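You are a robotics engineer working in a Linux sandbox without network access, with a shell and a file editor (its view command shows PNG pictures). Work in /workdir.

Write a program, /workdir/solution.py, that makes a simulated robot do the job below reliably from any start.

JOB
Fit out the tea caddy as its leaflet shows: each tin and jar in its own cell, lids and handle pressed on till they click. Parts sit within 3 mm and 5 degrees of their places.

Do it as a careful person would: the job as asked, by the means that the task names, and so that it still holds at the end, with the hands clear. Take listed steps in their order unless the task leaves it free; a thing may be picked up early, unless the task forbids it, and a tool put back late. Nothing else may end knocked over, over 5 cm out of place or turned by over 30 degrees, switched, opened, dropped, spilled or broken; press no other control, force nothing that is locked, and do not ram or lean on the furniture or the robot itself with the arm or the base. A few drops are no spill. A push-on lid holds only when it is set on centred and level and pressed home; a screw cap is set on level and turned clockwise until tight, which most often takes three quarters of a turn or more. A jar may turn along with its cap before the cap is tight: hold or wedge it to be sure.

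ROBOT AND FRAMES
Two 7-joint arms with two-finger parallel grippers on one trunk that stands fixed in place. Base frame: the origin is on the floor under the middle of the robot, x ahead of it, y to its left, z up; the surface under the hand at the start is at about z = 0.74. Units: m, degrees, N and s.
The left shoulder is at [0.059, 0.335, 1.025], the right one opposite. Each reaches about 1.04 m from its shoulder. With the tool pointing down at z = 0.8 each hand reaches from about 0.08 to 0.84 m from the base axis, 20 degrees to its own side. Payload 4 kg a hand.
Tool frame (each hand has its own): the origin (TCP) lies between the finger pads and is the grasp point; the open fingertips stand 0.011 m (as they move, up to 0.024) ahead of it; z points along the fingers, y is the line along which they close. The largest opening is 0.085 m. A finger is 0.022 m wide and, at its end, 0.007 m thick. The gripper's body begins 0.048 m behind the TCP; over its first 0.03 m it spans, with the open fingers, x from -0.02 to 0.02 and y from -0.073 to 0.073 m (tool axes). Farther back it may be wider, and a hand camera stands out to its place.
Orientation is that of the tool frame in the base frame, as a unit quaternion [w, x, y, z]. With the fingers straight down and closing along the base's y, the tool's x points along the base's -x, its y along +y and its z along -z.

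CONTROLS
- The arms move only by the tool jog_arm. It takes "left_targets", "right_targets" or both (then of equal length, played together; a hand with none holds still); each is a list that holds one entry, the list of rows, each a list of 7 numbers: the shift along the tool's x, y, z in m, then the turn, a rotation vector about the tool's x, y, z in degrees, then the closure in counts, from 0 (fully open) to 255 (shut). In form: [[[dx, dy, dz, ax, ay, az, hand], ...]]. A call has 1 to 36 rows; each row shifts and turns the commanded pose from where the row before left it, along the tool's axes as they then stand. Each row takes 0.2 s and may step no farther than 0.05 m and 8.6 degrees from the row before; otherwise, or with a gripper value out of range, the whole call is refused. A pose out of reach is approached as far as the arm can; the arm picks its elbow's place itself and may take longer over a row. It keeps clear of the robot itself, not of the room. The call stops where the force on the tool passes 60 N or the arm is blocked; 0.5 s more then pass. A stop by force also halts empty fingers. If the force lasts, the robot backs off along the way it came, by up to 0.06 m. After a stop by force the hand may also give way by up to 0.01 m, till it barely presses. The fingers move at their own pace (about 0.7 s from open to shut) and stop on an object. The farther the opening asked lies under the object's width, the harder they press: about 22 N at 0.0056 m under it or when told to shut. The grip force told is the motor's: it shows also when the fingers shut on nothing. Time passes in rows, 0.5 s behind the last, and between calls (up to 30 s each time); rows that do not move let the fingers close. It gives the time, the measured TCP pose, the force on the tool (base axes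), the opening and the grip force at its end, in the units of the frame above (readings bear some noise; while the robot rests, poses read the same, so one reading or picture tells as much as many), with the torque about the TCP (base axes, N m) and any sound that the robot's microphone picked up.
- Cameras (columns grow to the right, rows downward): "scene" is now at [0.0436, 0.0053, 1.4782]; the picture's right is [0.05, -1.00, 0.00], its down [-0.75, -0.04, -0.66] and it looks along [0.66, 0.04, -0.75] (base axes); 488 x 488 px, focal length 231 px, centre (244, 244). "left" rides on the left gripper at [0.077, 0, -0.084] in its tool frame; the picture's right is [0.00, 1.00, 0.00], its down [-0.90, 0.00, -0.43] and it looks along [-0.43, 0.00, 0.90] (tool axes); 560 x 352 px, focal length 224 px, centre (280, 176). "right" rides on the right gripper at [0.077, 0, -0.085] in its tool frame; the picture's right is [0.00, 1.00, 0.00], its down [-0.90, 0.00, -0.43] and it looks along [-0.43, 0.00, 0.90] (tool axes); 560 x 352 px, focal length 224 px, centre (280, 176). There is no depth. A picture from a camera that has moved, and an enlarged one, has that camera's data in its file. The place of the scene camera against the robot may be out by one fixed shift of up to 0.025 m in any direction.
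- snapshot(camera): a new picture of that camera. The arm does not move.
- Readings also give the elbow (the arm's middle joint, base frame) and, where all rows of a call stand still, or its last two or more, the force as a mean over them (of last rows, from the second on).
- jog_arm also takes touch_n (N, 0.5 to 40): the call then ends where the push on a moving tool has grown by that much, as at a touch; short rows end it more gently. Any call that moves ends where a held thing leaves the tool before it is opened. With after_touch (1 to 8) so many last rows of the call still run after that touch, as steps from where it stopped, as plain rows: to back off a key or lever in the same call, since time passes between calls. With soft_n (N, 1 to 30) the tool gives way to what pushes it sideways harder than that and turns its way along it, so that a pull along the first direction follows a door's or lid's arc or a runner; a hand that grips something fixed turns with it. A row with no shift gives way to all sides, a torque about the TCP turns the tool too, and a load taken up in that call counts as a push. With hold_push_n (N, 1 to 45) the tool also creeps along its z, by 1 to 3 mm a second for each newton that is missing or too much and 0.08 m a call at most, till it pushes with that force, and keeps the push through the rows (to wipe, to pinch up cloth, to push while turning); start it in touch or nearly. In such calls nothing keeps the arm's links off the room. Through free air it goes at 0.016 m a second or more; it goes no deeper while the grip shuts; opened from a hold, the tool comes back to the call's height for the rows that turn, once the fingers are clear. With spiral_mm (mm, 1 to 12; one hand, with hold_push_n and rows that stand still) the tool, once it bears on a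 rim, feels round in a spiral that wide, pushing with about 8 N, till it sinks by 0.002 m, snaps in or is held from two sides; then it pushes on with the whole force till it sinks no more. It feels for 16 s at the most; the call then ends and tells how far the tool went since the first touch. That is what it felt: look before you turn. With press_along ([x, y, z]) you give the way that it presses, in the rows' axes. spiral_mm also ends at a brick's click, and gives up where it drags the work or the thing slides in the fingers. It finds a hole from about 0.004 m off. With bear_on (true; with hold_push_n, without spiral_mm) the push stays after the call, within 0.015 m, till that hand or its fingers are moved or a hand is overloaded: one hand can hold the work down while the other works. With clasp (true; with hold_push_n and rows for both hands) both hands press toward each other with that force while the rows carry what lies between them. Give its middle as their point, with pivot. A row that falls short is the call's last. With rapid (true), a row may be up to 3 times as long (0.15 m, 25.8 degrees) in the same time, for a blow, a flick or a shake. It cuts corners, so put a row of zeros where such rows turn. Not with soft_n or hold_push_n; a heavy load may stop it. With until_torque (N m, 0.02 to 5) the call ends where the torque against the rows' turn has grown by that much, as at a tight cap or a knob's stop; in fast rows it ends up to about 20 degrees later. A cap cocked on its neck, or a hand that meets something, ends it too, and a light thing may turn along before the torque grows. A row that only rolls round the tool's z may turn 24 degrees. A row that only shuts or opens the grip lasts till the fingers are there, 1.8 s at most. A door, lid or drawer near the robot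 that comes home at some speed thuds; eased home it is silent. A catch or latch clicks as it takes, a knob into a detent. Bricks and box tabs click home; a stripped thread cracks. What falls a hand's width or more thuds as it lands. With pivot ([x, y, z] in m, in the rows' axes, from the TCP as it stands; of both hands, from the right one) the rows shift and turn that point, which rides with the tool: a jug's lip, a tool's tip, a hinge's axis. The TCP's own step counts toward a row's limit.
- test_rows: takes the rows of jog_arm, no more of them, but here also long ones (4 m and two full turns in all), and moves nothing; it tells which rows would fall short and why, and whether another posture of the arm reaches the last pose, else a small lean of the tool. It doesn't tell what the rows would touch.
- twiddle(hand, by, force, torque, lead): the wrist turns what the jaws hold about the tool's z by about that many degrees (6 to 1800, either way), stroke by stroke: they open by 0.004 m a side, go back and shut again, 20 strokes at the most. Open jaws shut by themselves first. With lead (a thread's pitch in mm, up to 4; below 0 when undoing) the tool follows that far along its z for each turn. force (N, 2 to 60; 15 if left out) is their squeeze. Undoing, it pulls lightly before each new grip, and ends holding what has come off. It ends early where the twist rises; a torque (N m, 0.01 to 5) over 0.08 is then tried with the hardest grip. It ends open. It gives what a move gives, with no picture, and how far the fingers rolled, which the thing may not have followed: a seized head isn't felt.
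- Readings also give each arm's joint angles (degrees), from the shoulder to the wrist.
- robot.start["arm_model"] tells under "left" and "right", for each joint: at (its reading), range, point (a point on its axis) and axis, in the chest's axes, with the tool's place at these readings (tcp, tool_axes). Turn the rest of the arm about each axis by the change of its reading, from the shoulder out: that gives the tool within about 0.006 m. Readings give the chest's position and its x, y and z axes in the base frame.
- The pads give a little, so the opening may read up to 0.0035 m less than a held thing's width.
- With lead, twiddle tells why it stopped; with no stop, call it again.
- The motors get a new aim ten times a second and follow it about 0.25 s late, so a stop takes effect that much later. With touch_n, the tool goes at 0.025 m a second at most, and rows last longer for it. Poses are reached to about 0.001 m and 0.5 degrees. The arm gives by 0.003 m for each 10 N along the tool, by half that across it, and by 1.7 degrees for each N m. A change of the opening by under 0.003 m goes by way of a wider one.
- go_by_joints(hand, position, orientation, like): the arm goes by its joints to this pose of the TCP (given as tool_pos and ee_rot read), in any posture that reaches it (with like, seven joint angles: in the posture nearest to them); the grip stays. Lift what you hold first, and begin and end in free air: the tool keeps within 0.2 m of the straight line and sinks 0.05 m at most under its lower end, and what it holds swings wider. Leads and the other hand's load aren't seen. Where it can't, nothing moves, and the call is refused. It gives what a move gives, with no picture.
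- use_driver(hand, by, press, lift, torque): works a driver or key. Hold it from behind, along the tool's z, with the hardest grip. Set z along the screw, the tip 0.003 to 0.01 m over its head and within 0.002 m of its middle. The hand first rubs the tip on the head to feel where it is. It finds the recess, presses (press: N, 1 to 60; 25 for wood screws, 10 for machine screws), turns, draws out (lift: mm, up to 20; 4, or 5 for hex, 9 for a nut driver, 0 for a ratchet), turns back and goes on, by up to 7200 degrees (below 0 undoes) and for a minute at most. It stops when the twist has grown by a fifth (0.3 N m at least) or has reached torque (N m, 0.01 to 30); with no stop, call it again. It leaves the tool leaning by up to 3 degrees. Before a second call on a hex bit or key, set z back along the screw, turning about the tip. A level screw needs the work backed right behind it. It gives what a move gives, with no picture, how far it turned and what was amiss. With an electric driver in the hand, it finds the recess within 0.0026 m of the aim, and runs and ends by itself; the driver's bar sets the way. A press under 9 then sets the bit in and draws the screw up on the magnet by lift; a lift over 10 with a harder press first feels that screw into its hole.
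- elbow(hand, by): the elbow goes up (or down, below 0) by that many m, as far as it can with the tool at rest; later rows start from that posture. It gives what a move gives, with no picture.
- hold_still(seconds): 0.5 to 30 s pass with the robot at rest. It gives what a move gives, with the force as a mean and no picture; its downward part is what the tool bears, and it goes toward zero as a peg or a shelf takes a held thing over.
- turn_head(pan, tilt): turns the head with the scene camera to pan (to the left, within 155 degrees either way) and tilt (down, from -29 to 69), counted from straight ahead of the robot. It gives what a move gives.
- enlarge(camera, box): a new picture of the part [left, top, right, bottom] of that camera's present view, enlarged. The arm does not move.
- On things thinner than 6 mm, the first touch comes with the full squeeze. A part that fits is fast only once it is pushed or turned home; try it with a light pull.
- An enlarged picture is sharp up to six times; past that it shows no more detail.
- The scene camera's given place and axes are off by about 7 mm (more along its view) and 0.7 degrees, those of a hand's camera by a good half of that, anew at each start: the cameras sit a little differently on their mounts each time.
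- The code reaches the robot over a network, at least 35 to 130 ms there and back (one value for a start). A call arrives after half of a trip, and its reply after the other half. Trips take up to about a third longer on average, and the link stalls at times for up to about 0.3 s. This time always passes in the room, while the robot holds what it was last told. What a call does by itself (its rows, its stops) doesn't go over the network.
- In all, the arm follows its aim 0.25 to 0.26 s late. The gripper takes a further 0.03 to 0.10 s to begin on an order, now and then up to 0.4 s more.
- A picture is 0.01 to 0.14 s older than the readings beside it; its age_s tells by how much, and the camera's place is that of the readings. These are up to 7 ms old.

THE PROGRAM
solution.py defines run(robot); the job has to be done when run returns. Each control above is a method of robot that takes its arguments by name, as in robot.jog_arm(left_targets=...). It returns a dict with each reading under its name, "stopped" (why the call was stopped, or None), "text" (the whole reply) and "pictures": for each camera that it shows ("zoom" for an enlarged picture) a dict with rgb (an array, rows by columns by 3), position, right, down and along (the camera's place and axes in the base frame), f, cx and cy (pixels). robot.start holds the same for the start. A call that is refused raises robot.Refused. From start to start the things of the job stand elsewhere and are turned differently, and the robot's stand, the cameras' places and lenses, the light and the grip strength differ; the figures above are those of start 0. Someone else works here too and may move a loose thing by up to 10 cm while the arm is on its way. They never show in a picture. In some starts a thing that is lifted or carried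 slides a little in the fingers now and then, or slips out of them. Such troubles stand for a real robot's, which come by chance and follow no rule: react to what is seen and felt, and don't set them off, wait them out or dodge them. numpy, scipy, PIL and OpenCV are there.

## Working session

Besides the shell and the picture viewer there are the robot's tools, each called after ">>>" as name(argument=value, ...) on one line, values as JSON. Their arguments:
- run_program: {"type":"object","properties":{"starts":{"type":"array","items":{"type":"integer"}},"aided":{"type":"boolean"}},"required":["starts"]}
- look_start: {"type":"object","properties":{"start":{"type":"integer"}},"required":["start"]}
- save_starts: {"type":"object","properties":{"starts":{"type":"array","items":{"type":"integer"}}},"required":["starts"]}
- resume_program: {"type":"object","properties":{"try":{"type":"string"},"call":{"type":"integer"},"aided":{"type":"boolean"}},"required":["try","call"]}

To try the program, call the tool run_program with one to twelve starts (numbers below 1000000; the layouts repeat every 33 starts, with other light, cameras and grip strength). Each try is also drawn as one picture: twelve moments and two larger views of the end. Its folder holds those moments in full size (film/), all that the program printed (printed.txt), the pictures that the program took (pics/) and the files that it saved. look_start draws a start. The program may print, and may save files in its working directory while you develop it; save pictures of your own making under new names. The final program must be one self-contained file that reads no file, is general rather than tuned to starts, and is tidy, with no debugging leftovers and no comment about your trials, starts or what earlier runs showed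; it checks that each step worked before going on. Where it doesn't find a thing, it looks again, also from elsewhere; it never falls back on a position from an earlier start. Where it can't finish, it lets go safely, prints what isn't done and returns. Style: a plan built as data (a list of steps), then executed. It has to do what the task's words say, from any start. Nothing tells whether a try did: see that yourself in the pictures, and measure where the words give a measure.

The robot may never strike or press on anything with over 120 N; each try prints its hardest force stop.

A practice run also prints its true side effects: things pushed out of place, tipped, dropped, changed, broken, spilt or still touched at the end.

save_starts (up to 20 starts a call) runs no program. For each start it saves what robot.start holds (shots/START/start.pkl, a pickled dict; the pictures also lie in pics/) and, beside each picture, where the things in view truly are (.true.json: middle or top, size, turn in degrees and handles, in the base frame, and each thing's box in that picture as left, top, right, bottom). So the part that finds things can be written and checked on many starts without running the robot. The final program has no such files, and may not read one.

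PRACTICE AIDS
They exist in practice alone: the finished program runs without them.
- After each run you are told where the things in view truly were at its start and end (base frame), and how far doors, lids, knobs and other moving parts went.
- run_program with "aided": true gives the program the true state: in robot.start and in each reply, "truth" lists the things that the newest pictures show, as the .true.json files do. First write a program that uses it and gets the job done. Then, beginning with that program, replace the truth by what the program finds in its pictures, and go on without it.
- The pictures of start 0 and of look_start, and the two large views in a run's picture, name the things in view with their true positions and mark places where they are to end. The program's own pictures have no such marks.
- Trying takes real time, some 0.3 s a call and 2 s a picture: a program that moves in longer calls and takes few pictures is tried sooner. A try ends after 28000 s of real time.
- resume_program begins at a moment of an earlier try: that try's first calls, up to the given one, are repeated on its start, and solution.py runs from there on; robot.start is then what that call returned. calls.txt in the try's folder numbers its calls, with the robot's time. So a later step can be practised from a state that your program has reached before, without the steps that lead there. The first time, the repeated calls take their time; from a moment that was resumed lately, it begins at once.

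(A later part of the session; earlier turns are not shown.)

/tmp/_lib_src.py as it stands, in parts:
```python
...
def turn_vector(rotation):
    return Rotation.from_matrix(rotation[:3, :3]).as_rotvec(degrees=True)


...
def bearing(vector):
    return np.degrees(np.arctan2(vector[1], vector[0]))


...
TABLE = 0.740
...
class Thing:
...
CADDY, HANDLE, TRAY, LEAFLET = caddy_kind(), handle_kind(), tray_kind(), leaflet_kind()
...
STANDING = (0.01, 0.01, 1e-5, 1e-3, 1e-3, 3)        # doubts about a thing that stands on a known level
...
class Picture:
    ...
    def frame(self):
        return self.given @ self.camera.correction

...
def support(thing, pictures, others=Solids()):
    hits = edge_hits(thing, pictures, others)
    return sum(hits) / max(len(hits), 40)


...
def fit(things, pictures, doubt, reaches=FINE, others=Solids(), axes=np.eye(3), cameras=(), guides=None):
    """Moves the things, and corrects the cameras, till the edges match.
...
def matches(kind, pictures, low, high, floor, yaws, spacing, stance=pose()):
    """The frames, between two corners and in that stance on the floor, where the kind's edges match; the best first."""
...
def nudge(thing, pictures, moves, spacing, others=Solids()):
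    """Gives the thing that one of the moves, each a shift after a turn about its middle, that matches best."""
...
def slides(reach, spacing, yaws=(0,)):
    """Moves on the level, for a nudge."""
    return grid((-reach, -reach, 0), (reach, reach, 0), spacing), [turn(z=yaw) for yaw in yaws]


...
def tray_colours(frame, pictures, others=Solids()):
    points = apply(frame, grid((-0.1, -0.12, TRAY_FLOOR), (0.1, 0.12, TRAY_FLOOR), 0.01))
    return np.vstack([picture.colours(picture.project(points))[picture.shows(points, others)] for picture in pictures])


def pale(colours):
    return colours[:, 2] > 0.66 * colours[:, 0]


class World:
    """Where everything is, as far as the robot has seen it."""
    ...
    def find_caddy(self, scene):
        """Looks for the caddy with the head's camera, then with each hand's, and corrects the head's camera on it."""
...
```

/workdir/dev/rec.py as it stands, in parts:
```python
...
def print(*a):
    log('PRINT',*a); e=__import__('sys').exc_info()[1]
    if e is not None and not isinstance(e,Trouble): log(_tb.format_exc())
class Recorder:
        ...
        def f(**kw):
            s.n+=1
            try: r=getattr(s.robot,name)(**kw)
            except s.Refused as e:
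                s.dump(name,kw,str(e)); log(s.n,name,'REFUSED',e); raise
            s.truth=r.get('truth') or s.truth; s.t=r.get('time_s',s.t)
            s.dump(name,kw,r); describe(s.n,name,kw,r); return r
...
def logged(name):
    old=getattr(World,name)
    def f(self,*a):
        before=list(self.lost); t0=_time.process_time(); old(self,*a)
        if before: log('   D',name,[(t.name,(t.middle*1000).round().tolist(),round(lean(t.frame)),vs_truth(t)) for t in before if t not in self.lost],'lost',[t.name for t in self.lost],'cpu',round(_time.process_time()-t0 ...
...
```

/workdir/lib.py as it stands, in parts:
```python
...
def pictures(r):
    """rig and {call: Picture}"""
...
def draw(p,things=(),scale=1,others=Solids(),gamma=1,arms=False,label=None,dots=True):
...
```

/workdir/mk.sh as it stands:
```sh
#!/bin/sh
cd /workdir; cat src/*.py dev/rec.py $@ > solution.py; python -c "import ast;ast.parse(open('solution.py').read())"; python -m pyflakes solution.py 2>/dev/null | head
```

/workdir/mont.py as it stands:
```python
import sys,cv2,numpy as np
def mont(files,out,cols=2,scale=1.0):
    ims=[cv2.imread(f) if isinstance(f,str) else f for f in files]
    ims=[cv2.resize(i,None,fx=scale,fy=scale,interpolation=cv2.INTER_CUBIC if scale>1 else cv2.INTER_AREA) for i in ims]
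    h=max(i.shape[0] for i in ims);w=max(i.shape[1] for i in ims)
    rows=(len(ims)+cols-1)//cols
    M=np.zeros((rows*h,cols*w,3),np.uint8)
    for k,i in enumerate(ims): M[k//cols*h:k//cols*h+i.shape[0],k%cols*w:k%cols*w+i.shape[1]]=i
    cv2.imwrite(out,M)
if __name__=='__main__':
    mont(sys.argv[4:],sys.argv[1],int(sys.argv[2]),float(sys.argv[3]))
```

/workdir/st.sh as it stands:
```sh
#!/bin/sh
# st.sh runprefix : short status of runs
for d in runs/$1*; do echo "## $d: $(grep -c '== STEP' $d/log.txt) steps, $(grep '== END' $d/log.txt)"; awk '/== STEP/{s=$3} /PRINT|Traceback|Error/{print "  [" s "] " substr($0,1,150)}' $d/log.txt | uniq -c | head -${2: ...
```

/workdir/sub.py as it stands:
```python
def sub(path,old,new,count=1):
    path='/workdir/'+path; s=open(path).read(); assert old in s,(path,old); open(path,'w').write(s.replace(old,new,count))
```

>>> run_program(starts=[98,99,100,101,102,103,104,105,106,107])

```text
start 98: the program ran to its end; ended at 100 s after 82 calls; force stops 0; side effects: none; picture: runs/026_start98/film.png
truly, at the start (base frame, m): tea caddy middle [0.558, 0.161, 0.761], turned -167.0 degrees; short divider middle [0.605, 0.52, 0.766], turned 0.0 degrees; short divider middle [0.605, 0.46, 0.766], turned 0.0 degrees; short divider middle [0.605, 0.4, 0.766], turned 0.0 degrees; long divider middle [0.699, 0.46, 0.766], turned -90.0 degrees; black tea tin middle [0.452, 0.015, 0.782], turned -129.0 degrees; green tea tin middle [0.563, -0.101, 0.787], turned 125.0 degrees; mint tea tin middle [0.788, -0.383, 0.782], turned 61.0 degrees; lemon tea tin middle [0.556, -0.243, 0.787], turned 171.0 degrees; coffee jar middle [0.727, -0.235, 0.781], turned 104.0 degrees; cocoa jar middle [0.56, 0.022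, 0.776], turned -179.0 degrees; sugar jar middle [0.711, 0.014, 0.776], turned 114.0 degrees; honey jar middle [0.653, -0.141, 0.781], turned 143.0 degrees; tin lid middle [0.368, -0.035, 0.748], turned -112.0 degrees; tin lid middle [0.834, -0.148, 0.748], turned 50.0 degrees; tin lid middle [0.528, -0.379, 0.748], turned 134.0 degrees
truly, at the end (base frame, m): tea caddy middle [0.558, 0.161, 0.761], turned -167.0 degrees; short divider middle [0.605, 0.52, 0.766], turned 0.0 degrees; short divider middle [0.605, 0.46, 0.766], turned 0.0 degrees; short divider middle [0.605, 0.4, 0.766], turned 0.0 degrees; long divider middle [0.699, 0.46, 0.766], turned -90.0 degrees; black tea tin middle [0.452, 0.015, 0.782], turned -129.0 degrees; green tea tin middle [0.563, -0.101, 0.787], turned 125.0 degrees; mint tea tin middle [0.788, -0.383, 0.782], turned 61.0 degrees; lemon tea tin middle [0.556, -0.243, 0.787], turned 171.0 degrees; coffee jar middle [0.727, -0.235, 0.781], turned 104.0 degrees; cocoa jar middle [0.56, 0.022, 0.776], turned -179.0 degrees; sugar jar middle [0.711, 0.014, 0.776], turned 114.0 degrees; honey jar middle [0.653, -0.141, 0.781], turned 143.0 degrees; tin lid middle [0.368, -0.035, 0.748], turned -112.0 degrees; tin lid middle [0.834, -0.148, 0.748], turned 50.0 degrees; tin lid middle [0.528, -0.379, 0.748], turned 134.0 degrees

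start 99: the program ran to its end; ended at 109 s after 84 calls; force stops 0; side effects: none; picture: runs/026_start99/film.png
truly, at the start (base frame, m): tea caddy middle [0.468, 0.113, 0.761], turned -170.0 degrees; short divider middle [0.605, 0.47, 0.766], turned 0.0 degrees; short divider middle [0.605, 0.41, 0.766], turned 0.0 degrees; short divider middle [0.605, 0.35, 0.766], turned 0.0 degrees; long divider middle [0.699, 0.41, 0.766], turned -90.0 degrees; black tea tin middle [0.644, -0.305, 0.787], turned -26.0 degrees; green tea tin middle [0.425, -0.082, 0.782], turned -51.0 degrees; mint tea tin middle [0.691, -0.447, 0.782], turned 108.0 degrees; lemon tea tin middle [0.919, -0.172, 0.782], turned 112.0 degrees; coffee jar middle [0.546, -0.156, 0.781], turned 118.0 degrees; cocoa jar middle [0.789, -0.376, 0.776], turned 76.0 degrees; sugar jar middle [0.65, -0.173, 0.781], turned 21.0 degrees; honey jar middle [0.838, -0.284, 0.776], turned -118.0 degrees; tin lid middle [0.446, -0.188, 0.748], turned -102.0 degrees; tin lid middle [0.682, -0.004, 0.748], turned 134.0 degrees; tin lid middle [0.56, -0.256, 0.753], turned 90.0 degrees
truly, at the end (base frame, m): tea caddy middle [0.468, 0.113, 0.761], turned -170.0 degrees; short divider middle [0.605, 0.47, 0.766], turned 0.0 degrees; short divider middle [0.605, 0.41, 0.766], turned 0.0 degrees; short divider middle [0.605, 0.35, 0.766], turned 0.0 degrees; long divider middle [0.699, 0.41, 0.766], turned -90.0 degrees; black tea tin middle [0.644, -0.305, 0.787], turned -26.0 degrees; green tea tin middle [0.425, -0.082, 0.782], turned -51.0 degrees; mint tea tin middle [0.691, -0.447, 0.782], turned 108.0 degrees; lemon tea tin middle [0.919, -0.172, 0.782], turned 112.0 degrees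; coffee jar middle [0.546, -0.156, 0.781], turned 118.0 degrees; cocoa jar middle [0.789, -0.376, 0.776], turned 76.0 degrees; sugar jar middle [0.65, -0.173, 0.781], turned 21.0 degrees; honey jar middle [0.838, -0.284, 0.776], turned -118.0 degrees; tin lid middle [0.446, -0.188, 0.748], turned -102.0 degrees; tin lid middle [0.682, -0.004, 0.748], turned 134.0 degrees; tin lid middle [0.56, -0.256, 0.753], turned 90.0 degrees

start 100: the program ran to its end; ended at 158 s after 99 calls; force stops 0; side effects: none; picture: runs/026_start100/film.png
truly, at the start (base frame, m): tea caddy middle [0.511, 0.063, 0.761], turned 161.0 degrees; short divider middle [0.605, 0.42, 0.766], turned 0.0 degrees; short divider middle [0.605, 0.36, 0.766], turned 0.0 degrees; short divider middle [0.605, 0.3, 0.766], turned 0.0 degrees; long divider middle [0.699, 0.36, 0.766], turned -90.0 degrees; black tea tin middle [0.719, -0.162, 0.787], turned 171.0 degrees; green tea tin middle [0.869, -0.434, 0.782], turned -85.0 degrees; mint tea tin middle [0.719, -0.086, 0.782], turned -8.0 degrees; lemon tea tin middle [0.72, -0.234, 0.787], turned -90.0 degrees; coffee jar middle [0.831, -0.231, 0.776], turned 175.0 degrees; cocoa jar middle [0.722, 0.001, 0.776], turned -81.0 degrees; sugar jar middle [0.441, -0.181, 0.776], turned -150.0 degrees; honey jar middle [0.58, -0.256, 0.781], turned -171.0 degrees; tin lid middle [0.364, -0.189, 0.748], turned -4.0 degrees; tin lid middle [0.679, -0.473, 0.748], turned -38.0 degrees; tin lid middle [0.57, -0.163, 0.753], turned -108.0 degrees
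truly, at the end (base frame, m): tea caddy middle [0.511, 0.063, 0.761], turned 161.0 degrees; short divider middle [0.605, 0.42, 0.766], turned 0.0 degrees; short divider middle [0.605, 0.36, 0.766], turned 0.0 degrees; short divider middle [0.605, 0.3, 0.766], turned 0.0 degrees; long divider middle [0.699, 0.36, 0.766], turned -90.0 degrees; black tea tin middle [0.719, -0.162, 0.787], turned 171.0 degrees; green tea tin middle [0.869, -0.434, 0.782], turned -85.0 degrees; mint tea tin middle [0.719, -0.086, 0.782], turned -8.0 degrees; lemon tea tin middle [0.72, -0.234, 0.787], turned -90.0 degrees; coffee jar middle [0.831, -0.231, 0.776], turned 175.0 degrees; cocoa jar middle [0.722, 0.001, 0.776], turned -81.0 degrees; sugar jar middle [0.441, -0.181, 0.776], turned -150.0 degrees; honey jar middle [0.58, -0.256, 0.781], turned -171.0 degrees; tin lid middle [0.364, -0.189, 0.748], turned -4.0 degrees; tin lid middle [0.679, -0.473, 0.748], turned -38.0 degrees; tin lid middle [0.57, -0.163, 0.753], turned -108.0 degrees

start 101: the program ran to its end; ended at 102 s after 84 calls; force stops 0; side effects: none; picture: runs/026_start101/film.png
truly, at the start (base frame, m): tea caddy middle [0.455, 0.067, 0.761], turned 6.0 degrees; short divider middle [0.605, 0.47, 0.766], turned 0.0 degrees; short divider middle [0.605, 0.41, 0.766], turned 0.0 degrees; short divider middle [0.605, 0.35, 0.766], turned 0.0 degrees; long divider middle [0.699, 0.41, 0.766], turned -90.0 degrees; black tea tin middle [0.72, -0.291, 0.787], turned 117.0 degrees; green tea tin middle [0.901, -0.31, 0.782], turned 6.0 degrees; mint tea tin middle [0.361, -0.119, 0.782], turned -116.0 degrees; lemon tea tin middle [0.697, 0.082, 0.782], turned -86.0 degrees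; coffee jar middle [0.64, -0.328, 0.781], turned -90.0 degrees; cocoa jar middle [0.624, -0.255, 0.781], turned -167.0 degrees; sugar jar middle [0.716, -0.119, 0.781], turned 13.0 degrees; honey jar middle [0.883, -0.221, 0.776], turned 5.0 degrees; tin lid middle [0.467, -0.232, 0.748], turned -77.0 degrees; tin lid middle [0.449, -0.107, 0.748], turned 71.0 degrees; tin lid middle [0.816, -0.377, 0.748], turned -57.0 degrees
truly, at the end (base frame, m): tea caddy middle [0.455, 0.067, 0.761], turned 6.0 degrees; short divider middle [0.605, 0.47, 0.766], turned 0.0 degrees; short divider middle [0.605, 0.41, 0.766], turned 0.0 degrees; short divider middle [0.605, 0.35, 0.766], turned 0.0 degrees; long divider middle [0.699, 0.41, 0.766], turned -90.0 degrees; black tea tin middle [0.72, -0.291, 0.787], turned 117.0 degrees; green tea tin middle [0.901, -0.31, 0.782], turned 6.0 degrees; mint tea tin middle [0.361, -0.119, 0.782], turned -116.0 degrees; lemon tea tin middle [0.697, 0.082, 0.782], turned -86.0 degrees; coffee jar middle [0.64, -0.328, 0.781], turned -90.0 degrees; cocoa jar middle [0.624, -0.255, 0.781], turned -167.0 degrees; sugar jar middle [0.716, -0.119, 0.781], turned 13.0 degrees; honey jar middle [0.883, -0.221, 0.776], turned 5.0 degrees; tin lid middle [0.467, -0.232, 0.748], turned -77.0 degrees; tin lid middle [0.449, -0.107, 0.748], turned 71.0 degrees; tin lid middle [0.816, -0.377, 0.748], turned -57.0 degrees

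start 102: the program ran to its end; ended at 106 s after 85 calls; force stops 0; side effects: none; picture: runs/026_start102/film.png
truly, at the start (base frame, m): tea caddy middle [0.471, 0.142, 0.761], turned 175.0 degrees; short divider middle [0.605, 0.47, 0.766], turned 0.0 degrees; short divider middle [0.605, 0.41, 0.766], turned 0.0 degrees; short divider middle [0.605, 0.35, 0.766], turned 0.0 degrees; long divider middle [0.699, 0.41, 0.766], turned -90.0 degrees; black tea tin middle [0.844, -0.188, 0.782], turned 125.0 degrees; green tea tin middle [0.677, 0.08, 0.782], turned 39.0 degrees; mint tea tin middle [0.72, -0.328, 0.787], turned -90.0 degrees; lemon tea tin middle [0.72, -0.184, 0.787], turned -90.0 degrees; coffee jar middle [0.65, -0.266, 0.781], turned -107.0 degrees; cocoa jar middle [0.89, -0.279, 0.776], turned -24.0 degrees; sugar jar middle [0.369, -0.214, 0.776], turned -111.0 degrees; honey jar middle [0.809, -0.306, 0.776], turned -107.0 degrees; tin lid middle [0.565, -0.01, 0.748], turned -43.0 degrees; tin lid middle [0.663, -0.442, 0.748], turned -172.0 degrees; tin lid middle [0.412, -0.088, 0.748], turned 136.0 degrees
truly, at the end (base frame, m): tea caddy middle [0.471, 0.142, 0.761], turned 175.0 degrees; short divider middle [0.605, 0.47, 0.766], turned 0.0 degrees; short divider middle [0.605, 0.41, 0.766], turned 0.0 degrees; short divider middle [0.605, 0.35, 0.766], turned 0.0 degrees; long divider middle [0.699, 0.41, 0.766], turned -90.0 degrees; black tea tin middle [0.844, -0.188, 0.782], turned 125.0 degrees; green tea tin middle [0.677, 0.08, 0.782], turned 39.0 degrees; mint tea tin middle [0.72, -0.328, 0.787], turned -90.0 degrees; lemon tea tin middle [0.72, -0.184, 0.787], turned -90.0 degrees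; coffee jar middle [0.65, -0.266, 0.781], turned -107.0 degrees; cocoa jar middle [0.89, -0.279, 0.776], turned -24.0 degrees; sugar jar middle [0.369, -0.214, 0.776], turned -111.0 degrees; honey jar middle [0.809, -0.306, 0.776], turned -107.0 degrees; tin lid middle [0.565, -0.01, 0.748], turned -43.0 degrees; tin lid middle [0.663, -0.442, 0.748], turned -172.0 degrees; tin lid middle [0.412, -0.088, 0.748], turned 136.0 degrees

start 103: the program ran to its end; ended at 72 s after 66 calls; force stops 0; side effects: none; picture: runs/026_start103/film.png
truly, at the start (base frame, m): tea caddy middle [0.529, 0.122, 0.761], turned 18.0 degrees; short divider middle [0.605, 0.47, 0.766], turned 0.0 degrees; short divider middle [0.605, 0.41, 0.766], turned 0.0 degrees; short divider middle [0.605, 0.35, 0.766], turned 0.0 degrees; long divider middle [0.699, 0.41, 0.766], turned -90.0 degrees; black tea tin middle [0.386, -0.204, 0.782], turned 47.0 degrees; green tea tin middle [0.72, -0.112, 0.787], turned -90.0 degrees; mint tea tin middle [0.847, -0.372, 0.782], turned 112.0 degrees; lemon tea tin middle [0.724, -0.447, 0.782], turned -98.0 degrees; coffee jar middle [0.834, -0.219, 0.776], turned -2.0 degrees; cocoa jar middle [0.641, -0.448, 0.776], turned -70.0 degrees; sugar jar middle [0.64, -0.177, 0.781], turned -18.0 degrees; honey jar middle [0.636, -0.329, 0.781], turned 42.0 degrees; tin lid middle [0.446, -0.115, 0.748], turned -113.0 degrees; tin lid middle [0.419, -0.302, 0.748], turned -99.0 degrees; tin lid middle [0.561, -0.125, 0.753], turned 110.0 degrees
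truly, at the end (base frame, m): tea caddy middle [0.529, 0.122, 0.761], turned 18.0 degrees; short divider middle [0.605, 0.47, 0.766], turned 0.0 degrees; short divider middle [0.605, 0.41, 0.766], turned 0.0 degrees; short divider middle [0.605, 0.35, 0.766], turned 0.0 degrees; long divider middle [0.699, 0.41, 0.766], turned -90.0 degrees; black tea tin middle [0.386, -0.204, 0.782], turned 47.0 degrees; green tea tin middle [0.72, -0.112, 0.787], turned -90.0 degrees; mint tea tin middle [0.847, -0.372, 0.782], turned 112.0 degrees; lemon tea tin middle [0.724, -0.447, 0.782], turned -98.0 degrees; coffee jar middle [0.834, -0.219, 0.776], turned -2.0 degrees; cocoa jar middle [0.641, -0.448, 0.776], turned -70.0 degrees; sugar jar middle [0.64, -0.177, 0.781], turned -18.0 degrees; honey jar middle [0.636, -0.329, 0.781], turned 42.0 degrees; tin lid middle [0.446, -0.115, 0.748], turned -113.0 degrees; tin lid middle [0.419, -0.302, 0.748], turned -99.0 degrees; tin lid middle [0.561, -0.125, 0.753], turned 110.0 degrees

start 104: the program ran to its end; ended at 104 s after 82 calls; force stops 0; side effects: none; picture: runs/026_start104/film.png
truly, at the start (base frame, m): tea caddy middle [0.58, 0.095, 0.761], turned -90.0 degrees; short divider middle [0.605, 0.47, 0.766], turned 0.0 degrees; short divider middle [0.605, 0.41, 0.766], turned 0.0 degrees; short divider middle [0.605, 0.35, 0.766], turned 0.0 degrees; long divider middle [0.699, 0.41, 0.766], turned -90.0 degrees; black tea tin middle [0.659, -0.43, 0.782], turned -5.0 degrees; green tea tin middle [0.715, 0.153, 0.782], turned 14.0 degrees; mint tea tin middle [0.493, -0.4, 0.782], turned 177.0 degrees; lemon tea tin middle [0.85, -0.321, 0.782], turned 42.0 degrees; coffee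 jar middle [0.714, -0.003, 0.776], turned -87.0 degrees; cocoa jar middle [0.414, -0.079, 0.776], turned 116.0 degrees; sugar jar middle [0.703, -0.166, 0.781], turned -163.0 degrees; honey jar middle [0.716, 0.075, 0.776], turned 6.0 degrees; tin lid middle [0.566, -0.106, 0.753], turned 107.0 degrees; tin lid middle [0.459, 0.21, 0.748], turned -110.0 degrees; tin lid middle [0.716, -0.256, 0.753], turned -18.0 degrees
truly, at the end (base frame, m): tea caddy middle [0.58, 0.095, 0.761], turned -90.0 degrees; short divider middle [0.605, 0.47, 0.766], turned 0.0 degrees; short divider middle [0.605, 0.41, 0.766], turned 0.0 degrees; short divider middle [0.605, 0.35, 0.766], turned 0.0 degrees; long divider middle [0.699, 0.41, 0.766], turned -90.0 degrees; black tea tin middle [0.659, -0.43, 0.782], turned -5.0 degrees; green tea tin middle [0.715, 0.153, 0.782], turned 14.0 degrees; mint tea tin middle [0.493, -0.4, 0.782], turned 177.0 degrees; lemon tea tin middle [0.85, -0.321, 0.782], turned 42.0 degrees; coffee jar middle [0.714, -0.003, 0.776], turned -87.0 degrees; cocoa jar middle [0.414, -0.079, 0.776], turned 116.0 degrees; sugar jar middle [0.703, -0.166, 0.781], turned -163.0 degrees; honey jar middle [0.716, 0.075, 0.776], turned 6.0 degrees; tin lid middle [0.566, -0.106, 0.753], turned 107.0 degrees; tin lid middle [0.459, 0.21, 0.748], turned -110.0 degrees; tin lid middle [0.716, -0.256, 0.753], turned -18.0 degrees

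start 105: the program ran to its end; ended at 107 s after 81 calls; force stops 0; side effects: none; picture: runs/026_start105/film.png
truly, at the start (base frame, m): tea caddy middle [0.58, 0.095, 0.761], turned -90.0 degrees; short divider middle [0.605, 0.47, 0.766], turned 0.0 degrees; short divider middle [0.605, 0.41, 0.766], turned 0.0 degrees; short divider middle [0.605, 0.35, 0.766], turned 0.0 degrees; long divider middle [0.699, 0.41, 0.766], turned -90.0 degrees; black tea tin middle [0.692, -0.444, 0.782], turned 14.0 degrees; green tea tin middle [0.72, -0.112, 0.787], turned -90.0 degrees; mint tea tin middle [0.419, -0.222, 0.782], turned -17.0 degrees; lemon tea tin middle [0.456, 0.044, 0.782], turned 82.0 degrees; coffee jar middle [0.58, -0.32, 0.781], turned 36.0 degrees; cocoa jar middle [0.599, -0.119, 0.781], turned -179.0 degrees; sugar jar middle [0.718, -0.02, 0.776], turned -171.0 degrees; honey jar middle [0.703, 0.077, 0.776], turned 153.0 degrees; tin lid middle [0.861, -0.194, 0.748], turned -34.0 degrees; tin lid middle [0.607, -0.433, 0.748], turned -34.0 degrees; tin lid middle [0.356, -0.348, 0.748], turned 130.0 degrees
truly, at the end (base frame, m): tea caddy middle [0.58, 0.095, 0.761], turned -90.0 degrees; short divider middle [0.605, 0.47, 0.766], turned 0.0 degrees; short divider middle [0.605, 0.41, 0.766], turned 0.0 degrees; short divider middle [0.605, 0.35, 0.766], turned 0.0 degrees; long divider middle [0.699, 0.41, 0.766], turned -90.0 degrees; black tea tin middle [0.692, -0.444, 0.782], turned 14.0 degrees; green tea tin middle [0.72, -0.112, 0.787], turned -90.0 degrees; mint tea tin middle [0.419, -0.222, 0.782], turned -17.0 degrees; lemon tea tin middle [0.456, 0.044, 0.782], turned 82.0 degrees; coffee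 jar middle [0.58, -0.32, 0.781], turned 36.0 degrees; cocoa jar middle [0.599, -0.119, 0.781], turned -179.0 degrees; sugar jar middle [0.718, -0.02, 0.776], turned -171.0 degrees; honey jar middle [0.703, 0.077, 0.776], turned 153.0 degrees; tin lid middle [0.861, -0.194, 0.748], turned -34.0 degrees; tin lid middle [0.607, -0.433, 0.748], turned -34.0 degrees; tin lid middle [0.356, -0.348, 0.748], turned 130.0 degrees

start 106: the program ran to its end; ended at 105 s after 83 calls; force stops 0; side effects: none; picture: runs/026_start106/film.png
truly, at the start (base frame, m): tea caddy middle [0.58, 0.095, 0.761], turned -90.0 degrees; short divider middle [0.605, 0.47, 0.766], turned 0.0 degrees; short divider middle [0.605, 0.41, 0.766], turned 0.0 degrees; short divider middle [0.605, 0.35, 0.766], turned 0.0 degrees; long divider middle [0.699, 0.41, 0.766], turned -90.0 degrees; black tea tin middle [0.836, -0.167, 0.782], turned -29.0 degrees; green tea tin middle [0.702, -0.001, 0.782], turned -134.0 degrees; mint tea tin middle [0.369, -0.192, 0.782], turned 19.0 degrees; lemon tea tin middle [0.845, -0.277, 0.782], turned -71.0 degrees; coffee jar middle [0.813, -0.373, 0.776], turned 156.0 degrees; cocoa jar middle [0.45, 0.151, 0.776], turned 89.0 degrees; sugar jar middle [0.64, -0.112, 0.781], turned -90.0 degrees; honey jar middle [0.464, -0.116, 0.776], turned -132.0 degrees; tin lid middle [0.706, -0.221, 0.753], turned -89.0 degrees; tin lid middle [0.565, -0.22, 0.753], turned 78.0 degrees; tin lid middle [0.669, -0.441, 0.748], turned 74.0 degrees
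truly, at the end (base frame, m): tea caddy middle [0.58, 0.095, 0.761], turned -90.0 degrees; short divider middle [0.605, 0.47, 0.766], turned 0.0 degrees; short divider middle [0.605, 0.41, 0.766], turned 0.0 degrees; short divider middle [0.605, 0.35, 0.766], turned 0.0 degrees; long divider middle [0.699, 0.41, 0.766], turned -90.0 degrees; black tea tin middle [0.836, -0.167, 0.782], turned -29.0 degrees; green tea tin middle [0.702, -0.001, 0.782], turned -134.0 degrees; mint tea tin middle [0.369, -0.192, 0.782], turned 19.0 degrees; lemon tea tin middle [0.845, -0.277, 0.782], turned -71.0 degrees; coffee jar middle [0.813, -0.373, 0.776], turned 156.0 degrees; cocoa jar middle [0.45, 0.151, 0.776], turned 89.0 degrees; sugar jar middle [0.64, -0.112, 0.781], turned -90.0 degrees; honey jar middle [0.464, -0.116, 0.776], turned -132.0 degrees; tin lid middle [0.706, -0.221, 0.753], turned -89.0 degrees; tin lid middle [0.565, -0.22, 0.753], turned 78.0 degrees; tin lid middle [0.669, -0.441, 0.748], turned 74.0 degrees

start 107: the program ran to its end; ended at 102 s after 81 calls; force stops 0; side effects: none; picture: runs/026_start107/film.png
truly, at the start (base frame, m): tea caddy middle [0.58, 0.145, 0.761], turned -90.0 degrees; short divider middle [0.611, 0.524, 0.766], turned 0.0 degrees; short divider middle [0.611, 0.464, 0.766], turned 0.0 degrees; short divider middle [0.611, 0.404, 0.766], turned 0.0 degrees; long divider middle [0.705, 0.464, 0.766], turned -90.0 degrees; black tea tin middle [0.836, -0.31, 0.782], turned -140.0 degrees; green tea tin middle [0.387, 0.016, 0.782], turned 83.0 degrees; mint tea tin middle [0.794, -0.178, 0.782], turned 88.0 degrees; lemon tea tin middle [0.728, -0.396, 0.782], turned 26.0 degrees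; coffee jar middle [0.71, -0.128, 0.781], turned -95.0 degrees; cocoa jar middle [0.497, -0.333, 0.776], turned -152.0 degrees; sugar jar middle [0.717, 0.138, 0.776], turned 140.0 degrees; honey jar middle [0.711, 0.046, 0.776], turned -175.0 degrees; tin lid middle [0.351, -0.059, 0.748], turned 93.0 degrees; tin lid middle [0.694, -0.258, 0.753], turned 149.0 degrees; tin lid middle [0.608, -0.197, 0.753], turned 82.0 degrees
truly, at the end (base frame, m): tea caddy middle [0.58, 0.145, 0.761], turned -90.0 degrees; short divider middle [0.611, 0.524, 0.766], turned 0.0 degrees; short divider middle [0.611, 0.464, 0.766], turned 0.0 degrees; short divider middle [0.611, 0.404, 0.766], turned 0.0 degrees; long divider middle [0.705, 0.464, 0.766], turned -90.0 degrees; black tea tin middle [0.836, -0.31, 0.782], turned -140.0 degrees; green tea tin middle [0.387, 0.016, 0.782], turned 83.0 degrees; mint tea tin middle [0.794, -0.178, 0.782], turned 88.0 degrees; lemon tea tin middle [0.728, -0.396, 0.782], turned 26.0 degrees; coffee jar middle [0.71, -0.128, 0.781], turned -95.0 degrees; cocoa jar middle [0.497, -0.333, 0.776], turned -152.0 degrees; sugar jar middle [0.717, 0.138, 0.776], turned 140.0 degrees; honey jar middle [0.711, 0.046, 0.776], turned -175.0 degrees; tin lid middle [0.351, -0.059, 0.748], turned 93.0 degrees; tin lid middle [0.694, -0.258, 0.753], turned 149.0 degrees; tin lid middle [0.608, -0.197, 0.753], turned 82.0 degrees
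```

```bash
cd /workdir; ./st.sh 026 3 | head -50; grep -A14 -m1 Traceback runs/026_start98/log.txt
```

```text
## runs/026_start100: 0 steps, == END 99 158.1 cpu 89 real 332 MB 244
      1   [] PRINT short divider: logged.<locals>.f() got an unexpected keyword argument 'also_below'
      1   [] Traceback (most recent call last):
      1   [] TypeError: logged.<locals>.f() got an unexpected keyword argument 'also_below'
## runs/026_start101: 0 steps, == END 84 61.5 cpu 51 real 280 MB 234
      1   [] PRINT short divider: logged.<locals>.f() got an unexpected keyword argument 'also_below'
      1   [] Traceback (most recent call last):
      1   [] TypeError: logged.<locals>.f() got an unexpected keyword argument 'also_below'
## runs/026_start102: 0 steps, == END 85 62.9 cpu 53 real 259 MB 239
      1   [] PRINT short divider: logged.<locals>.f() got an unexpected keyword argument 'also_below'
      1   [] Traceback (most recent call last):
      1   [] TypeError: logged.<locals>.f() got an unexpected keyword argument 'also_below'
## runs/026_start103: 0 steps, == END 66 71.0 cpu 52 real 240 MB 185
      8   [] PRINT short divider: the leaflet or a tray is not in sight
      1   [] PRINT Not done: short divider, short divider, short divider, long divider, black tea, green tea, mint tea, lemon tea, lid on the black tea, lid on the
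## runs/026_start104: 0 steps, == END 82 61.2 cpu 50 real 265 MB 236
      1   [] PRINT short divider: logged.<locals>.f() got an unexpected keyword argument 'also_below'
      1   [] Traceback (most recent call last):
      1   [] TypeError: logged.<locals>.f() got an unexpected keyword argument 'also_below'
## runs/026_start105: 0 steps, == END 81 63.8 cpu 52 real 256 MB 242
      1   [] PRINT short divider: logged.<locals>.f() got an unexpected keyword argument 'also_below'
      1   [] Traceback (most recent call last):
      1   [] TypeError: logged.<locals>.f() got an unexpected keyword argument 'also_below'
## runs/026_start106: 0 steps, == END 83 62.5 cpu 49 real 269 MB 237
      1   [] PRINT short divider: logged.<locals>.f() got an unexpected keyword argument 'also_below'
      1   [] Traceback (most recent call last):
      1   [] TypeError: logged.<locals>.f() got an unexpected keyword argument 'also_below'
## runs/026_start107: 0 steps, == END 81 61.2 cpu 49 real 259 MB 233
      1   [] PRINT short divider: logged.<locals>.f() got an unexpected keyword argument 'also_below'
      1   [] Traceback (most recent call last):
      1   [] TypeError: logged.<locals>.f() got an unexpected keyword argument 'also_below'
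## runs/026_start98: 0 steps, == END 82 59.7 cpu 51 real 272 MB 238
      1   [] PRINT short divider: logged.<locals>.f() got an unexpected keyword argument 'also_below'
      1   [] Traceback (most recent call last):
      1   [] TypeError: logged.<locals>.f() got an unexpected keyword argument 'also_below'
## runs/026_start99: 0 steps, == END 84 66.2 cpu 52 real 279 MB 233
      1   [] PRINT short divider: logged.<locals>.f() got an unexpected keyword argument 'also_below'
      1   [] Traceback (most recent call last):
      1   [] TypeError: logged.<locals>.f() got an unexpected keyword argument 'also_below'
Traceback (most recent call last):
  File "solution.py", line 2012, in run
    fitter.world.survey()
    ~~~~~~~~~~~~~~~~~~~^^
  File "solution.py", line 1144, in survey
    self.search(scene)
    ~~~~~~~~~~~^^^^^^^
  File "solution.py", line 1230, in search
    self.detect_fallen(news, 0.15, also_below=True)
    ~~~~~~~~~~~~~~~~~~^^^^^^^^^^^^^^^^^^^^^^^^^^^^^
TypeError: logged.<locals>.f() got an unexpected keyword argument 'also_below'

== RECOVER call 40
41 enlarge {'camera': 'scene'} 
42 enlarge {'camera': 'scene'} 
```

```bash
cd /workdir; python - <<'E'
from sub import sub
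sub('dev/rec.py','''    def f(self,*a):
        before=list(self.lost); t0=_time.process_time(); old(self,*a)''','''    def f(self,*a,**k):
        before=list(self.lost); t0=_time.process_time(); old(self,*a,**k)''')
E
cat lib.py; head -30 runs/026_start103/log.txt | cut -c1-150; ls runs/026_start103/pics | head -20; grep -v "^[0-9]" runs/026_start100/log.txt | cut -c1-200 | head -20
```

```text
"""offline access to the source parts and to recorded runs"""
import glob,pickle,os,json,sys
_src=''.join(open(f).read() for f in sorted(glob.glob('/workdir/src/*.py')))
open('/tmp/_lib_src.py','w').write(_src)
exec(compile(_src,'/tmp/_lib_src.py','exec'))
from mont import mont
np.set_printoptions(precision=4,suppress=True,linewidth=170)
def rundir(r): return r if os.path.isdir(str(r)) else glob.glob(f'/workdir/runs/{int(r):03d}_*')[0]
def calls(r):
    d=rundir(r); f=open(d+'/calls.pkl','rb'); out=[]
    while True:
        try: out.append(pickle.load(f))
        except EOFError: return out
@lru_cache(None)
def picfiles(d):
    ns=[n for n,name,kw,r in calls(d)[1:] if isinstance(r,dict) and r['pictures']]
    fs=sorted((f for f in glob.glob(d+'/pics/*.png') if not os.path.basename(f).startswith('000_')),key=lambda f:int(os.path.basename(f).split('_')[0]))
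    if len(fs)!=len(ns): print('picture count mismatch',len(fs),len(ns))
    return dict(zip(ns,fs))
def with_rgb(d,n,r):
    r=dict(r); r['pictures']={k:dict(v,rgb=cv2.imread(picfiles(d)[n] if n else f'{d}/pics/000_{k}.png')[:,:,::-1].copy()) for k,v in r['pictures'].items()}; return r
class Done(BaseException): pass
class Replay:
    class Refused(Exception): pass
    def __init__(s,r,stop=None):
        s.d=rundir(r); s.c=calls(r); s.n=0; s.stop=stop; s.start=with_rgb(s.d,0,s.c[0][3])
    def __getattr__(s,name):
        def f(**kw):
            s.n+=1
            if s.n>=len(s.c) or (s.stop and s.n>s.stop): raise Done('end')
            n,nm,k,r=s.c[s.n]
            if nm!=name and {nm,name}!={'snapshot','enlarge'}: raise Done(f'diverged at {n}: {nm} vs {name}')
            if isinstance(r,str): raise s.Refused(r)
            return with_rgb(s.d,n,r)
        return f
class Lazy:
    def __init__(s): s.src={}; s.cache={}
    def __getitem__(s,n):
        if n not in s.cache:
            if len(s.cache)>24: s.cache.pop(next(iter(s.cache)))
            d,rep,cam,arms,tool=s.src[n]; p=s.cache[n]=Picture(*with_rgb(d,n,rep)['pictures'].values(),cam,arms); p.tool=tool; p.n=n
        return s.cache[n]
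    def __iter__(s): return iter(s.src)
    def __contains__(s,n): return n in s.src
    def items(s,lo=0,hi=1e9): return ((n,s[n]) for n in s.src if lo<=n<=hi)
def pictures(r):
    """rig and {call: Picture}"""
    rp=Replay(r); rig=Rig(rp); P=Lazy()
    for n,name,kw,rep in rp.c[1:]:
        if isinstance(rep,str): continue
        rig.readings.update(rep)
        if name in('snapshot','enlarge'):
            cam={'left':rig.left.camera,'right':rig.right.camera,'scene':rig.head}[kw['camera']]
            P.src[n]=(rp.d,rep,cam,join(a.solids for a in rig.arms),{a.side:a.pose for a in rig.arms})
    return rig,P
def draw(p,things=(),scale=1,others=Solids(),gamma=1,arms=False,label=None,dots=True):
    im=np.uint8((p.rgb[:,:,::-1]/255)**gamma*255); im=cv2.resize(im,None,fx=scale,fy=scale,interpolation=cv2.INTER_CUBIC)
    def dot(u,c):
        u=np.rint((u+.5)*scale-.5).astype(int)
        if 0<=u[0]<im.shape[1] and 0<=u[1]<im.shape[0]: im[u[1]:u[1]+1+(scale>1.5),u[0]:u[0]+1+(scale>1.5)]=c
    for t in things:
        pts,_=t.kind.edges(apply(inv(t.frame),p.eye)); W=apply(t.frame,pts); W=W[p.shows(W,others+join([Solids()]+[o.solids for o in things if o is not t]),t.solids)]
        for u in p.project(W): dot(u,(0,255,0))
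        if label and len(W): cv2.putText(im,t.name[:7],tuple(int(x) for x in p.project(t.middle)*scale),0,.4,(255,0,255))
    if arms:
        W=p.arms.wire; W=W[apply(inv(p.frame),W)[:,2]>.01]
        for u in p.project(W): dot(u,(255,255,0))
    cv2.putText(im,str(getattr(p,'n','')),(3,16),0,.55,(255,255,0),1)
    return im

def rectify(p,o,ex,ey,w,h,res,gamma=.7):
    xs=(np.arange(int(w/res))+.5)*res-w/2; ys=(np.arange(int(h/res))+.5)*res-h/2
    X=np.array(o)+xs[None,:,None]*np.array(ex)-ys[:,None,None]*np.array(ey)
    u=p.project(X).astype(np.float32)
    return np.uint8((cv2.remap(p.rgb,u[...,0],u[...,1],cv2.INTER_CUBIC)[:,:,::-1].clip(0,255)/255)**gamma*255).copy()

def truth(s):
    out={}
    for cam in ('scene','left','right'):
        t=json.load(open(f'/workdir/shots/{s%33}/pics/000_{cam}.true.json')); t=t if isinstance(t,list) else t['things']
        for x in t:
            if not any(v['centre']==x['centre'] for v in out.values()): out[x['name']+'+'*sum(k.startswith(x['name']) for k in out)]=x
    return out
def survey13(s):
    rig,P=pictures(f'runs/013_start{s}'); f,a,b=pickle.load(open('/tmp/cal13.pkl','rb'))[s]
    rig.left.camera.correction=a; rig.head.correction=b
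    return rig,P,Thing('caddy',CADDY,f),[P[n] for n in range(5,11)]
2 6.9 jog l 31  [0.4502, 0.479, 1.0694] F [0.7, 0.1, -0.2] w 0.0853  
4 13.8 jog r 31  [0.4503, -0.48, 1.0694] F [-0.3, 0.8, 0.5] w 0.0852  
5 enlarge {'camera': 'scene'} 
6 enlarge {'camera': 'scene'} 
7 enlarge {'camera': 'scene'} 
8 enlarge {'camera': 'scene'} 
9 enlarge {'camera': 'scene'} 
10 enlarge {'camera': 'scene'} 
!! TROUBLE the leaflet or a tray is not in sight
PRINT short divider: the leaflet or a tray is not in sight
11 turn_head {} 
12 snapshot {'camera': 'scene'} 
13 enlarge {'camera': 'scene'} 
14 enlarge {'camera': 'scene'} 
15 enlarge {'camera': 'scene'} 
16 enlarge {'camera': 'scene'} 
17 enlarge {'camera': 'scene'} 
18 enlarge {'camera': 'scene'} 
!! TROUBLE the leaflet or a tray is not in sight
PRINT short divider: the leaflet or a tray is not in sight
19 turn_head {} 
20 snapshot {'camera': 'scene'} 
21 enlarge {'camera': 'scene'} 
22 enlarge {'camera': 'scene'} 
23 enlarge {'camera': 'scene'} 
24 enlarge {'camera': 'scene'} 
25 enlarge {'camera': 'scene'} 
26 enlarge {'camera': 'scene'} 
!! TROUBLE the leaflet or a tray is not in sight
PRINT short divider: the leaflet or a tray is not in sight
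000_left.json
000_left.png
000_right.json
000_right.png
000_scene.json
000_scene.png
007_zoom.json
007_zoom.png
008_zoom.json
008_zoom.png
009_zoom.json
009_zoom.png
010_zoom.json
010_zoom.png
011_zoom.json
011_zoom.png
012_zoom.json
012_zoom.png
015_scene.json
015_scene.png
   D detect [('black tea', [719.0, -162.0, 786.0], 0, ''), ('green tea', [868.0, -435.0, 782.0], 0, ''), ('mint tea', [719.0, -86.0, 782.0], 0, ''), ('lemon tea', [719.0, -234.0, 786.0], 0, ''), ('cof
   D detect [] lost ['sugar'] cpu 2
PRINT short divider: logged.<locals>.f() got an unexpected keyword argument 'also_below'
Traceback (most recent call last):
  File "solution.py", line 2012, in run
    fitter.world.survey()
    ~~~~~~~~~~~~~~~~~~~^^
  File "solution.py", line 1144, in survey
    self.search(scene)
    ~~~~~~~~~~~^^^^^^^
  File "solution.py", line 1230, in search
    self.detect_fallen(news, 0.15, also_below=True)
    ~~~~~~~~~~~~~~~~~~^^^^^^^^^^^^^^^^^^^^^^^^^^^^^
TypeError: logged.<locals>.f() got an unexpected keyword argument 'also_below'

== RECOVER call 43
   M  caddy True [0.95, 0.95] d [ 0.  0. -0.] [-0.  0. -0.] 
   M  lid True [0.97, 0.97] d [0.1 0.1 0. ] [-0. -0.  0.] 
   M  lid True [0.93, 0.93] d [ 0.  0. -0.] [-0.  0. -0.] 
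   M  honey True [0.94, 0.93] d [ 0.  0. -0.] [-0. -0. -0.] 
```

```bash
cd /workdir; cat > t51.py <<'E'
from lib import *
r=sys.argv[1]
rig,P=pictures(r); w=World(rig); scene=[P[n] for n in range(5,11)]
w.park=lambda *a:None
w.find_caddy(scene); print('caddy',w.caddy.middle,bearing(w.caddy.frame[:,0]),support(w.caddy,scene),rig.head.correction[:3,3],turn_vector(rig.head.correction))
frames = list(itertools.islice(matches(LEAFLET, scene, (0.75, -0.3), (1.05, 0.5), TABLE, (-2, 0, 2), 0.005),6))
G=[]
for f in frames:
    g=Thing('l',LEAFLET,f); nudge(g, scene, slides(0.009, 0.003, (-2, 0, 2)), 0.003); fit([g], scene, STANDING); print('leaflet',f[:3,3],g.frame[:3,3],round(support(g,scene),2)); G.append(g)
L=max(G,key=lambda g:support(g,scene))
frames = list(itertools.islice(matches(TRAY, scene, (0.35, -0.5), (0.85, 0.7), TABLE, range(-6, 7, 3), 0.008),80))
T=[]
for k,f in enumerate(frames):
    p=pale(tray_colours(f,scene)).mean()
    if p>.3 and len(T)<14:
        g=Thing('l',TRAY,f); nudge(g, scene, slides(0.009, 0.003, (-2, 0, 2)), 0.003); fit([g], scene, STANDING); print(k,'tray',f[:3,3],g.frame[:3,3],round(p,2),round(support(g,scene),2)); T.append(g)
mont([draw(p,[L,w.caddy]+T[:2]) for p in scene],3,'v/a.png') if 0 else cv2.imwrite('v/a.png',np.vstack([np.hstack([draw(p,[L,w.caddy]+T[:2]) for p in scene[k:k+3][::-1]]) for k in (3,0)]))
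E
python t51.py runs/026_start103
```

```text
caddy [0.5246 0.1268 0.7609] 17.571782170542757 0.9567779960707269 [-0.0044  0.0043  0.0259] [-0.3482  0.2417 -0.0843]
leaflet [0.9075 0.0975 0.74  ] [0.9088 0.0987 0.74  ] 0.93
leaflet [0.9075 0.1375 0.74  ] [0.9088 0.135  0.74  ] 0.69
leaflet [0.9075 0.1125 0.74  ] [0.9088 0.1047 0.74  ] 0.69
leaflet [ 0.9075 -0.0125  0.74  ] [ 0.9082 -0.0118  0.74  ] 0.55
leaflet [0.9075 0.0675 0.74  ] [0.9086 0.0675 0.74  ] 0.58
leaflet [0.9075 0.1625 0.74  ] [0.9089 0.159  0.74  ] 0.62
1 tray [ 0.634 -0.216  0.74 ] [ 0.6328 -0.2155  0.74  ] 0.75 0.77
7 tray [ 0.634 -0.2    0.74 ] [ 0.6329 -0.2098  0.74  ] 0.76 0.67
9 tray [ 0.618 -0.216  0.74 ] [ 0.6284 -0.2153  0.74  ] 0.79 0.73
15 tray [ 0.634 -0.232  0.74 ] [ 0.6327 -0.2218  0.74  ] 0.74 0.58
18 tray [ 0.634 -0.272  0.74 ] [ 0.6325 -0.2749  0.74  ] 0.68 0.45
24 tray [ 0.634 -0.184  0.74 ] [ 0.6329 -0.1894  0.74  ] 0.74 0.47
25 tray [ 0.634 -0.168  0.74 ] [ 0.633  -0.1682  0.74  ] 0.71 0.43
26 tray [ 0.634 -0.352  0.74 ] [ 0.6308 -0.3518  0.74  ] 0.45 0.34
29 tray [ 0.634 -0.064  0.74 ] [ 0.6374 -0.0614  0.74  ] 0.4 0.33
33 tray [ 0.634 -0.248  0.74 ] [ 0.6326 -0.2389  0.74  ] 0.71 0.44
35 tray [ 0.634 -0.288  0.74 ] [ 0.6325 -0.2786  0.74  ] 0.63 0.43
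39 tray [ 0.634 -0.048  0.74 ] [ 0.6338 -0.05    0.74  ] 0.32 0.33
43 tray [ 0.634 -0.152  0.74 ] [ 0.6331 -0.1548  0.74  ] 0.68 0.39
48 tray [ 0.634 -0.08   0.74 ] [ 0.6376 -0.0805  0.74  ] 0.45 0.33
```

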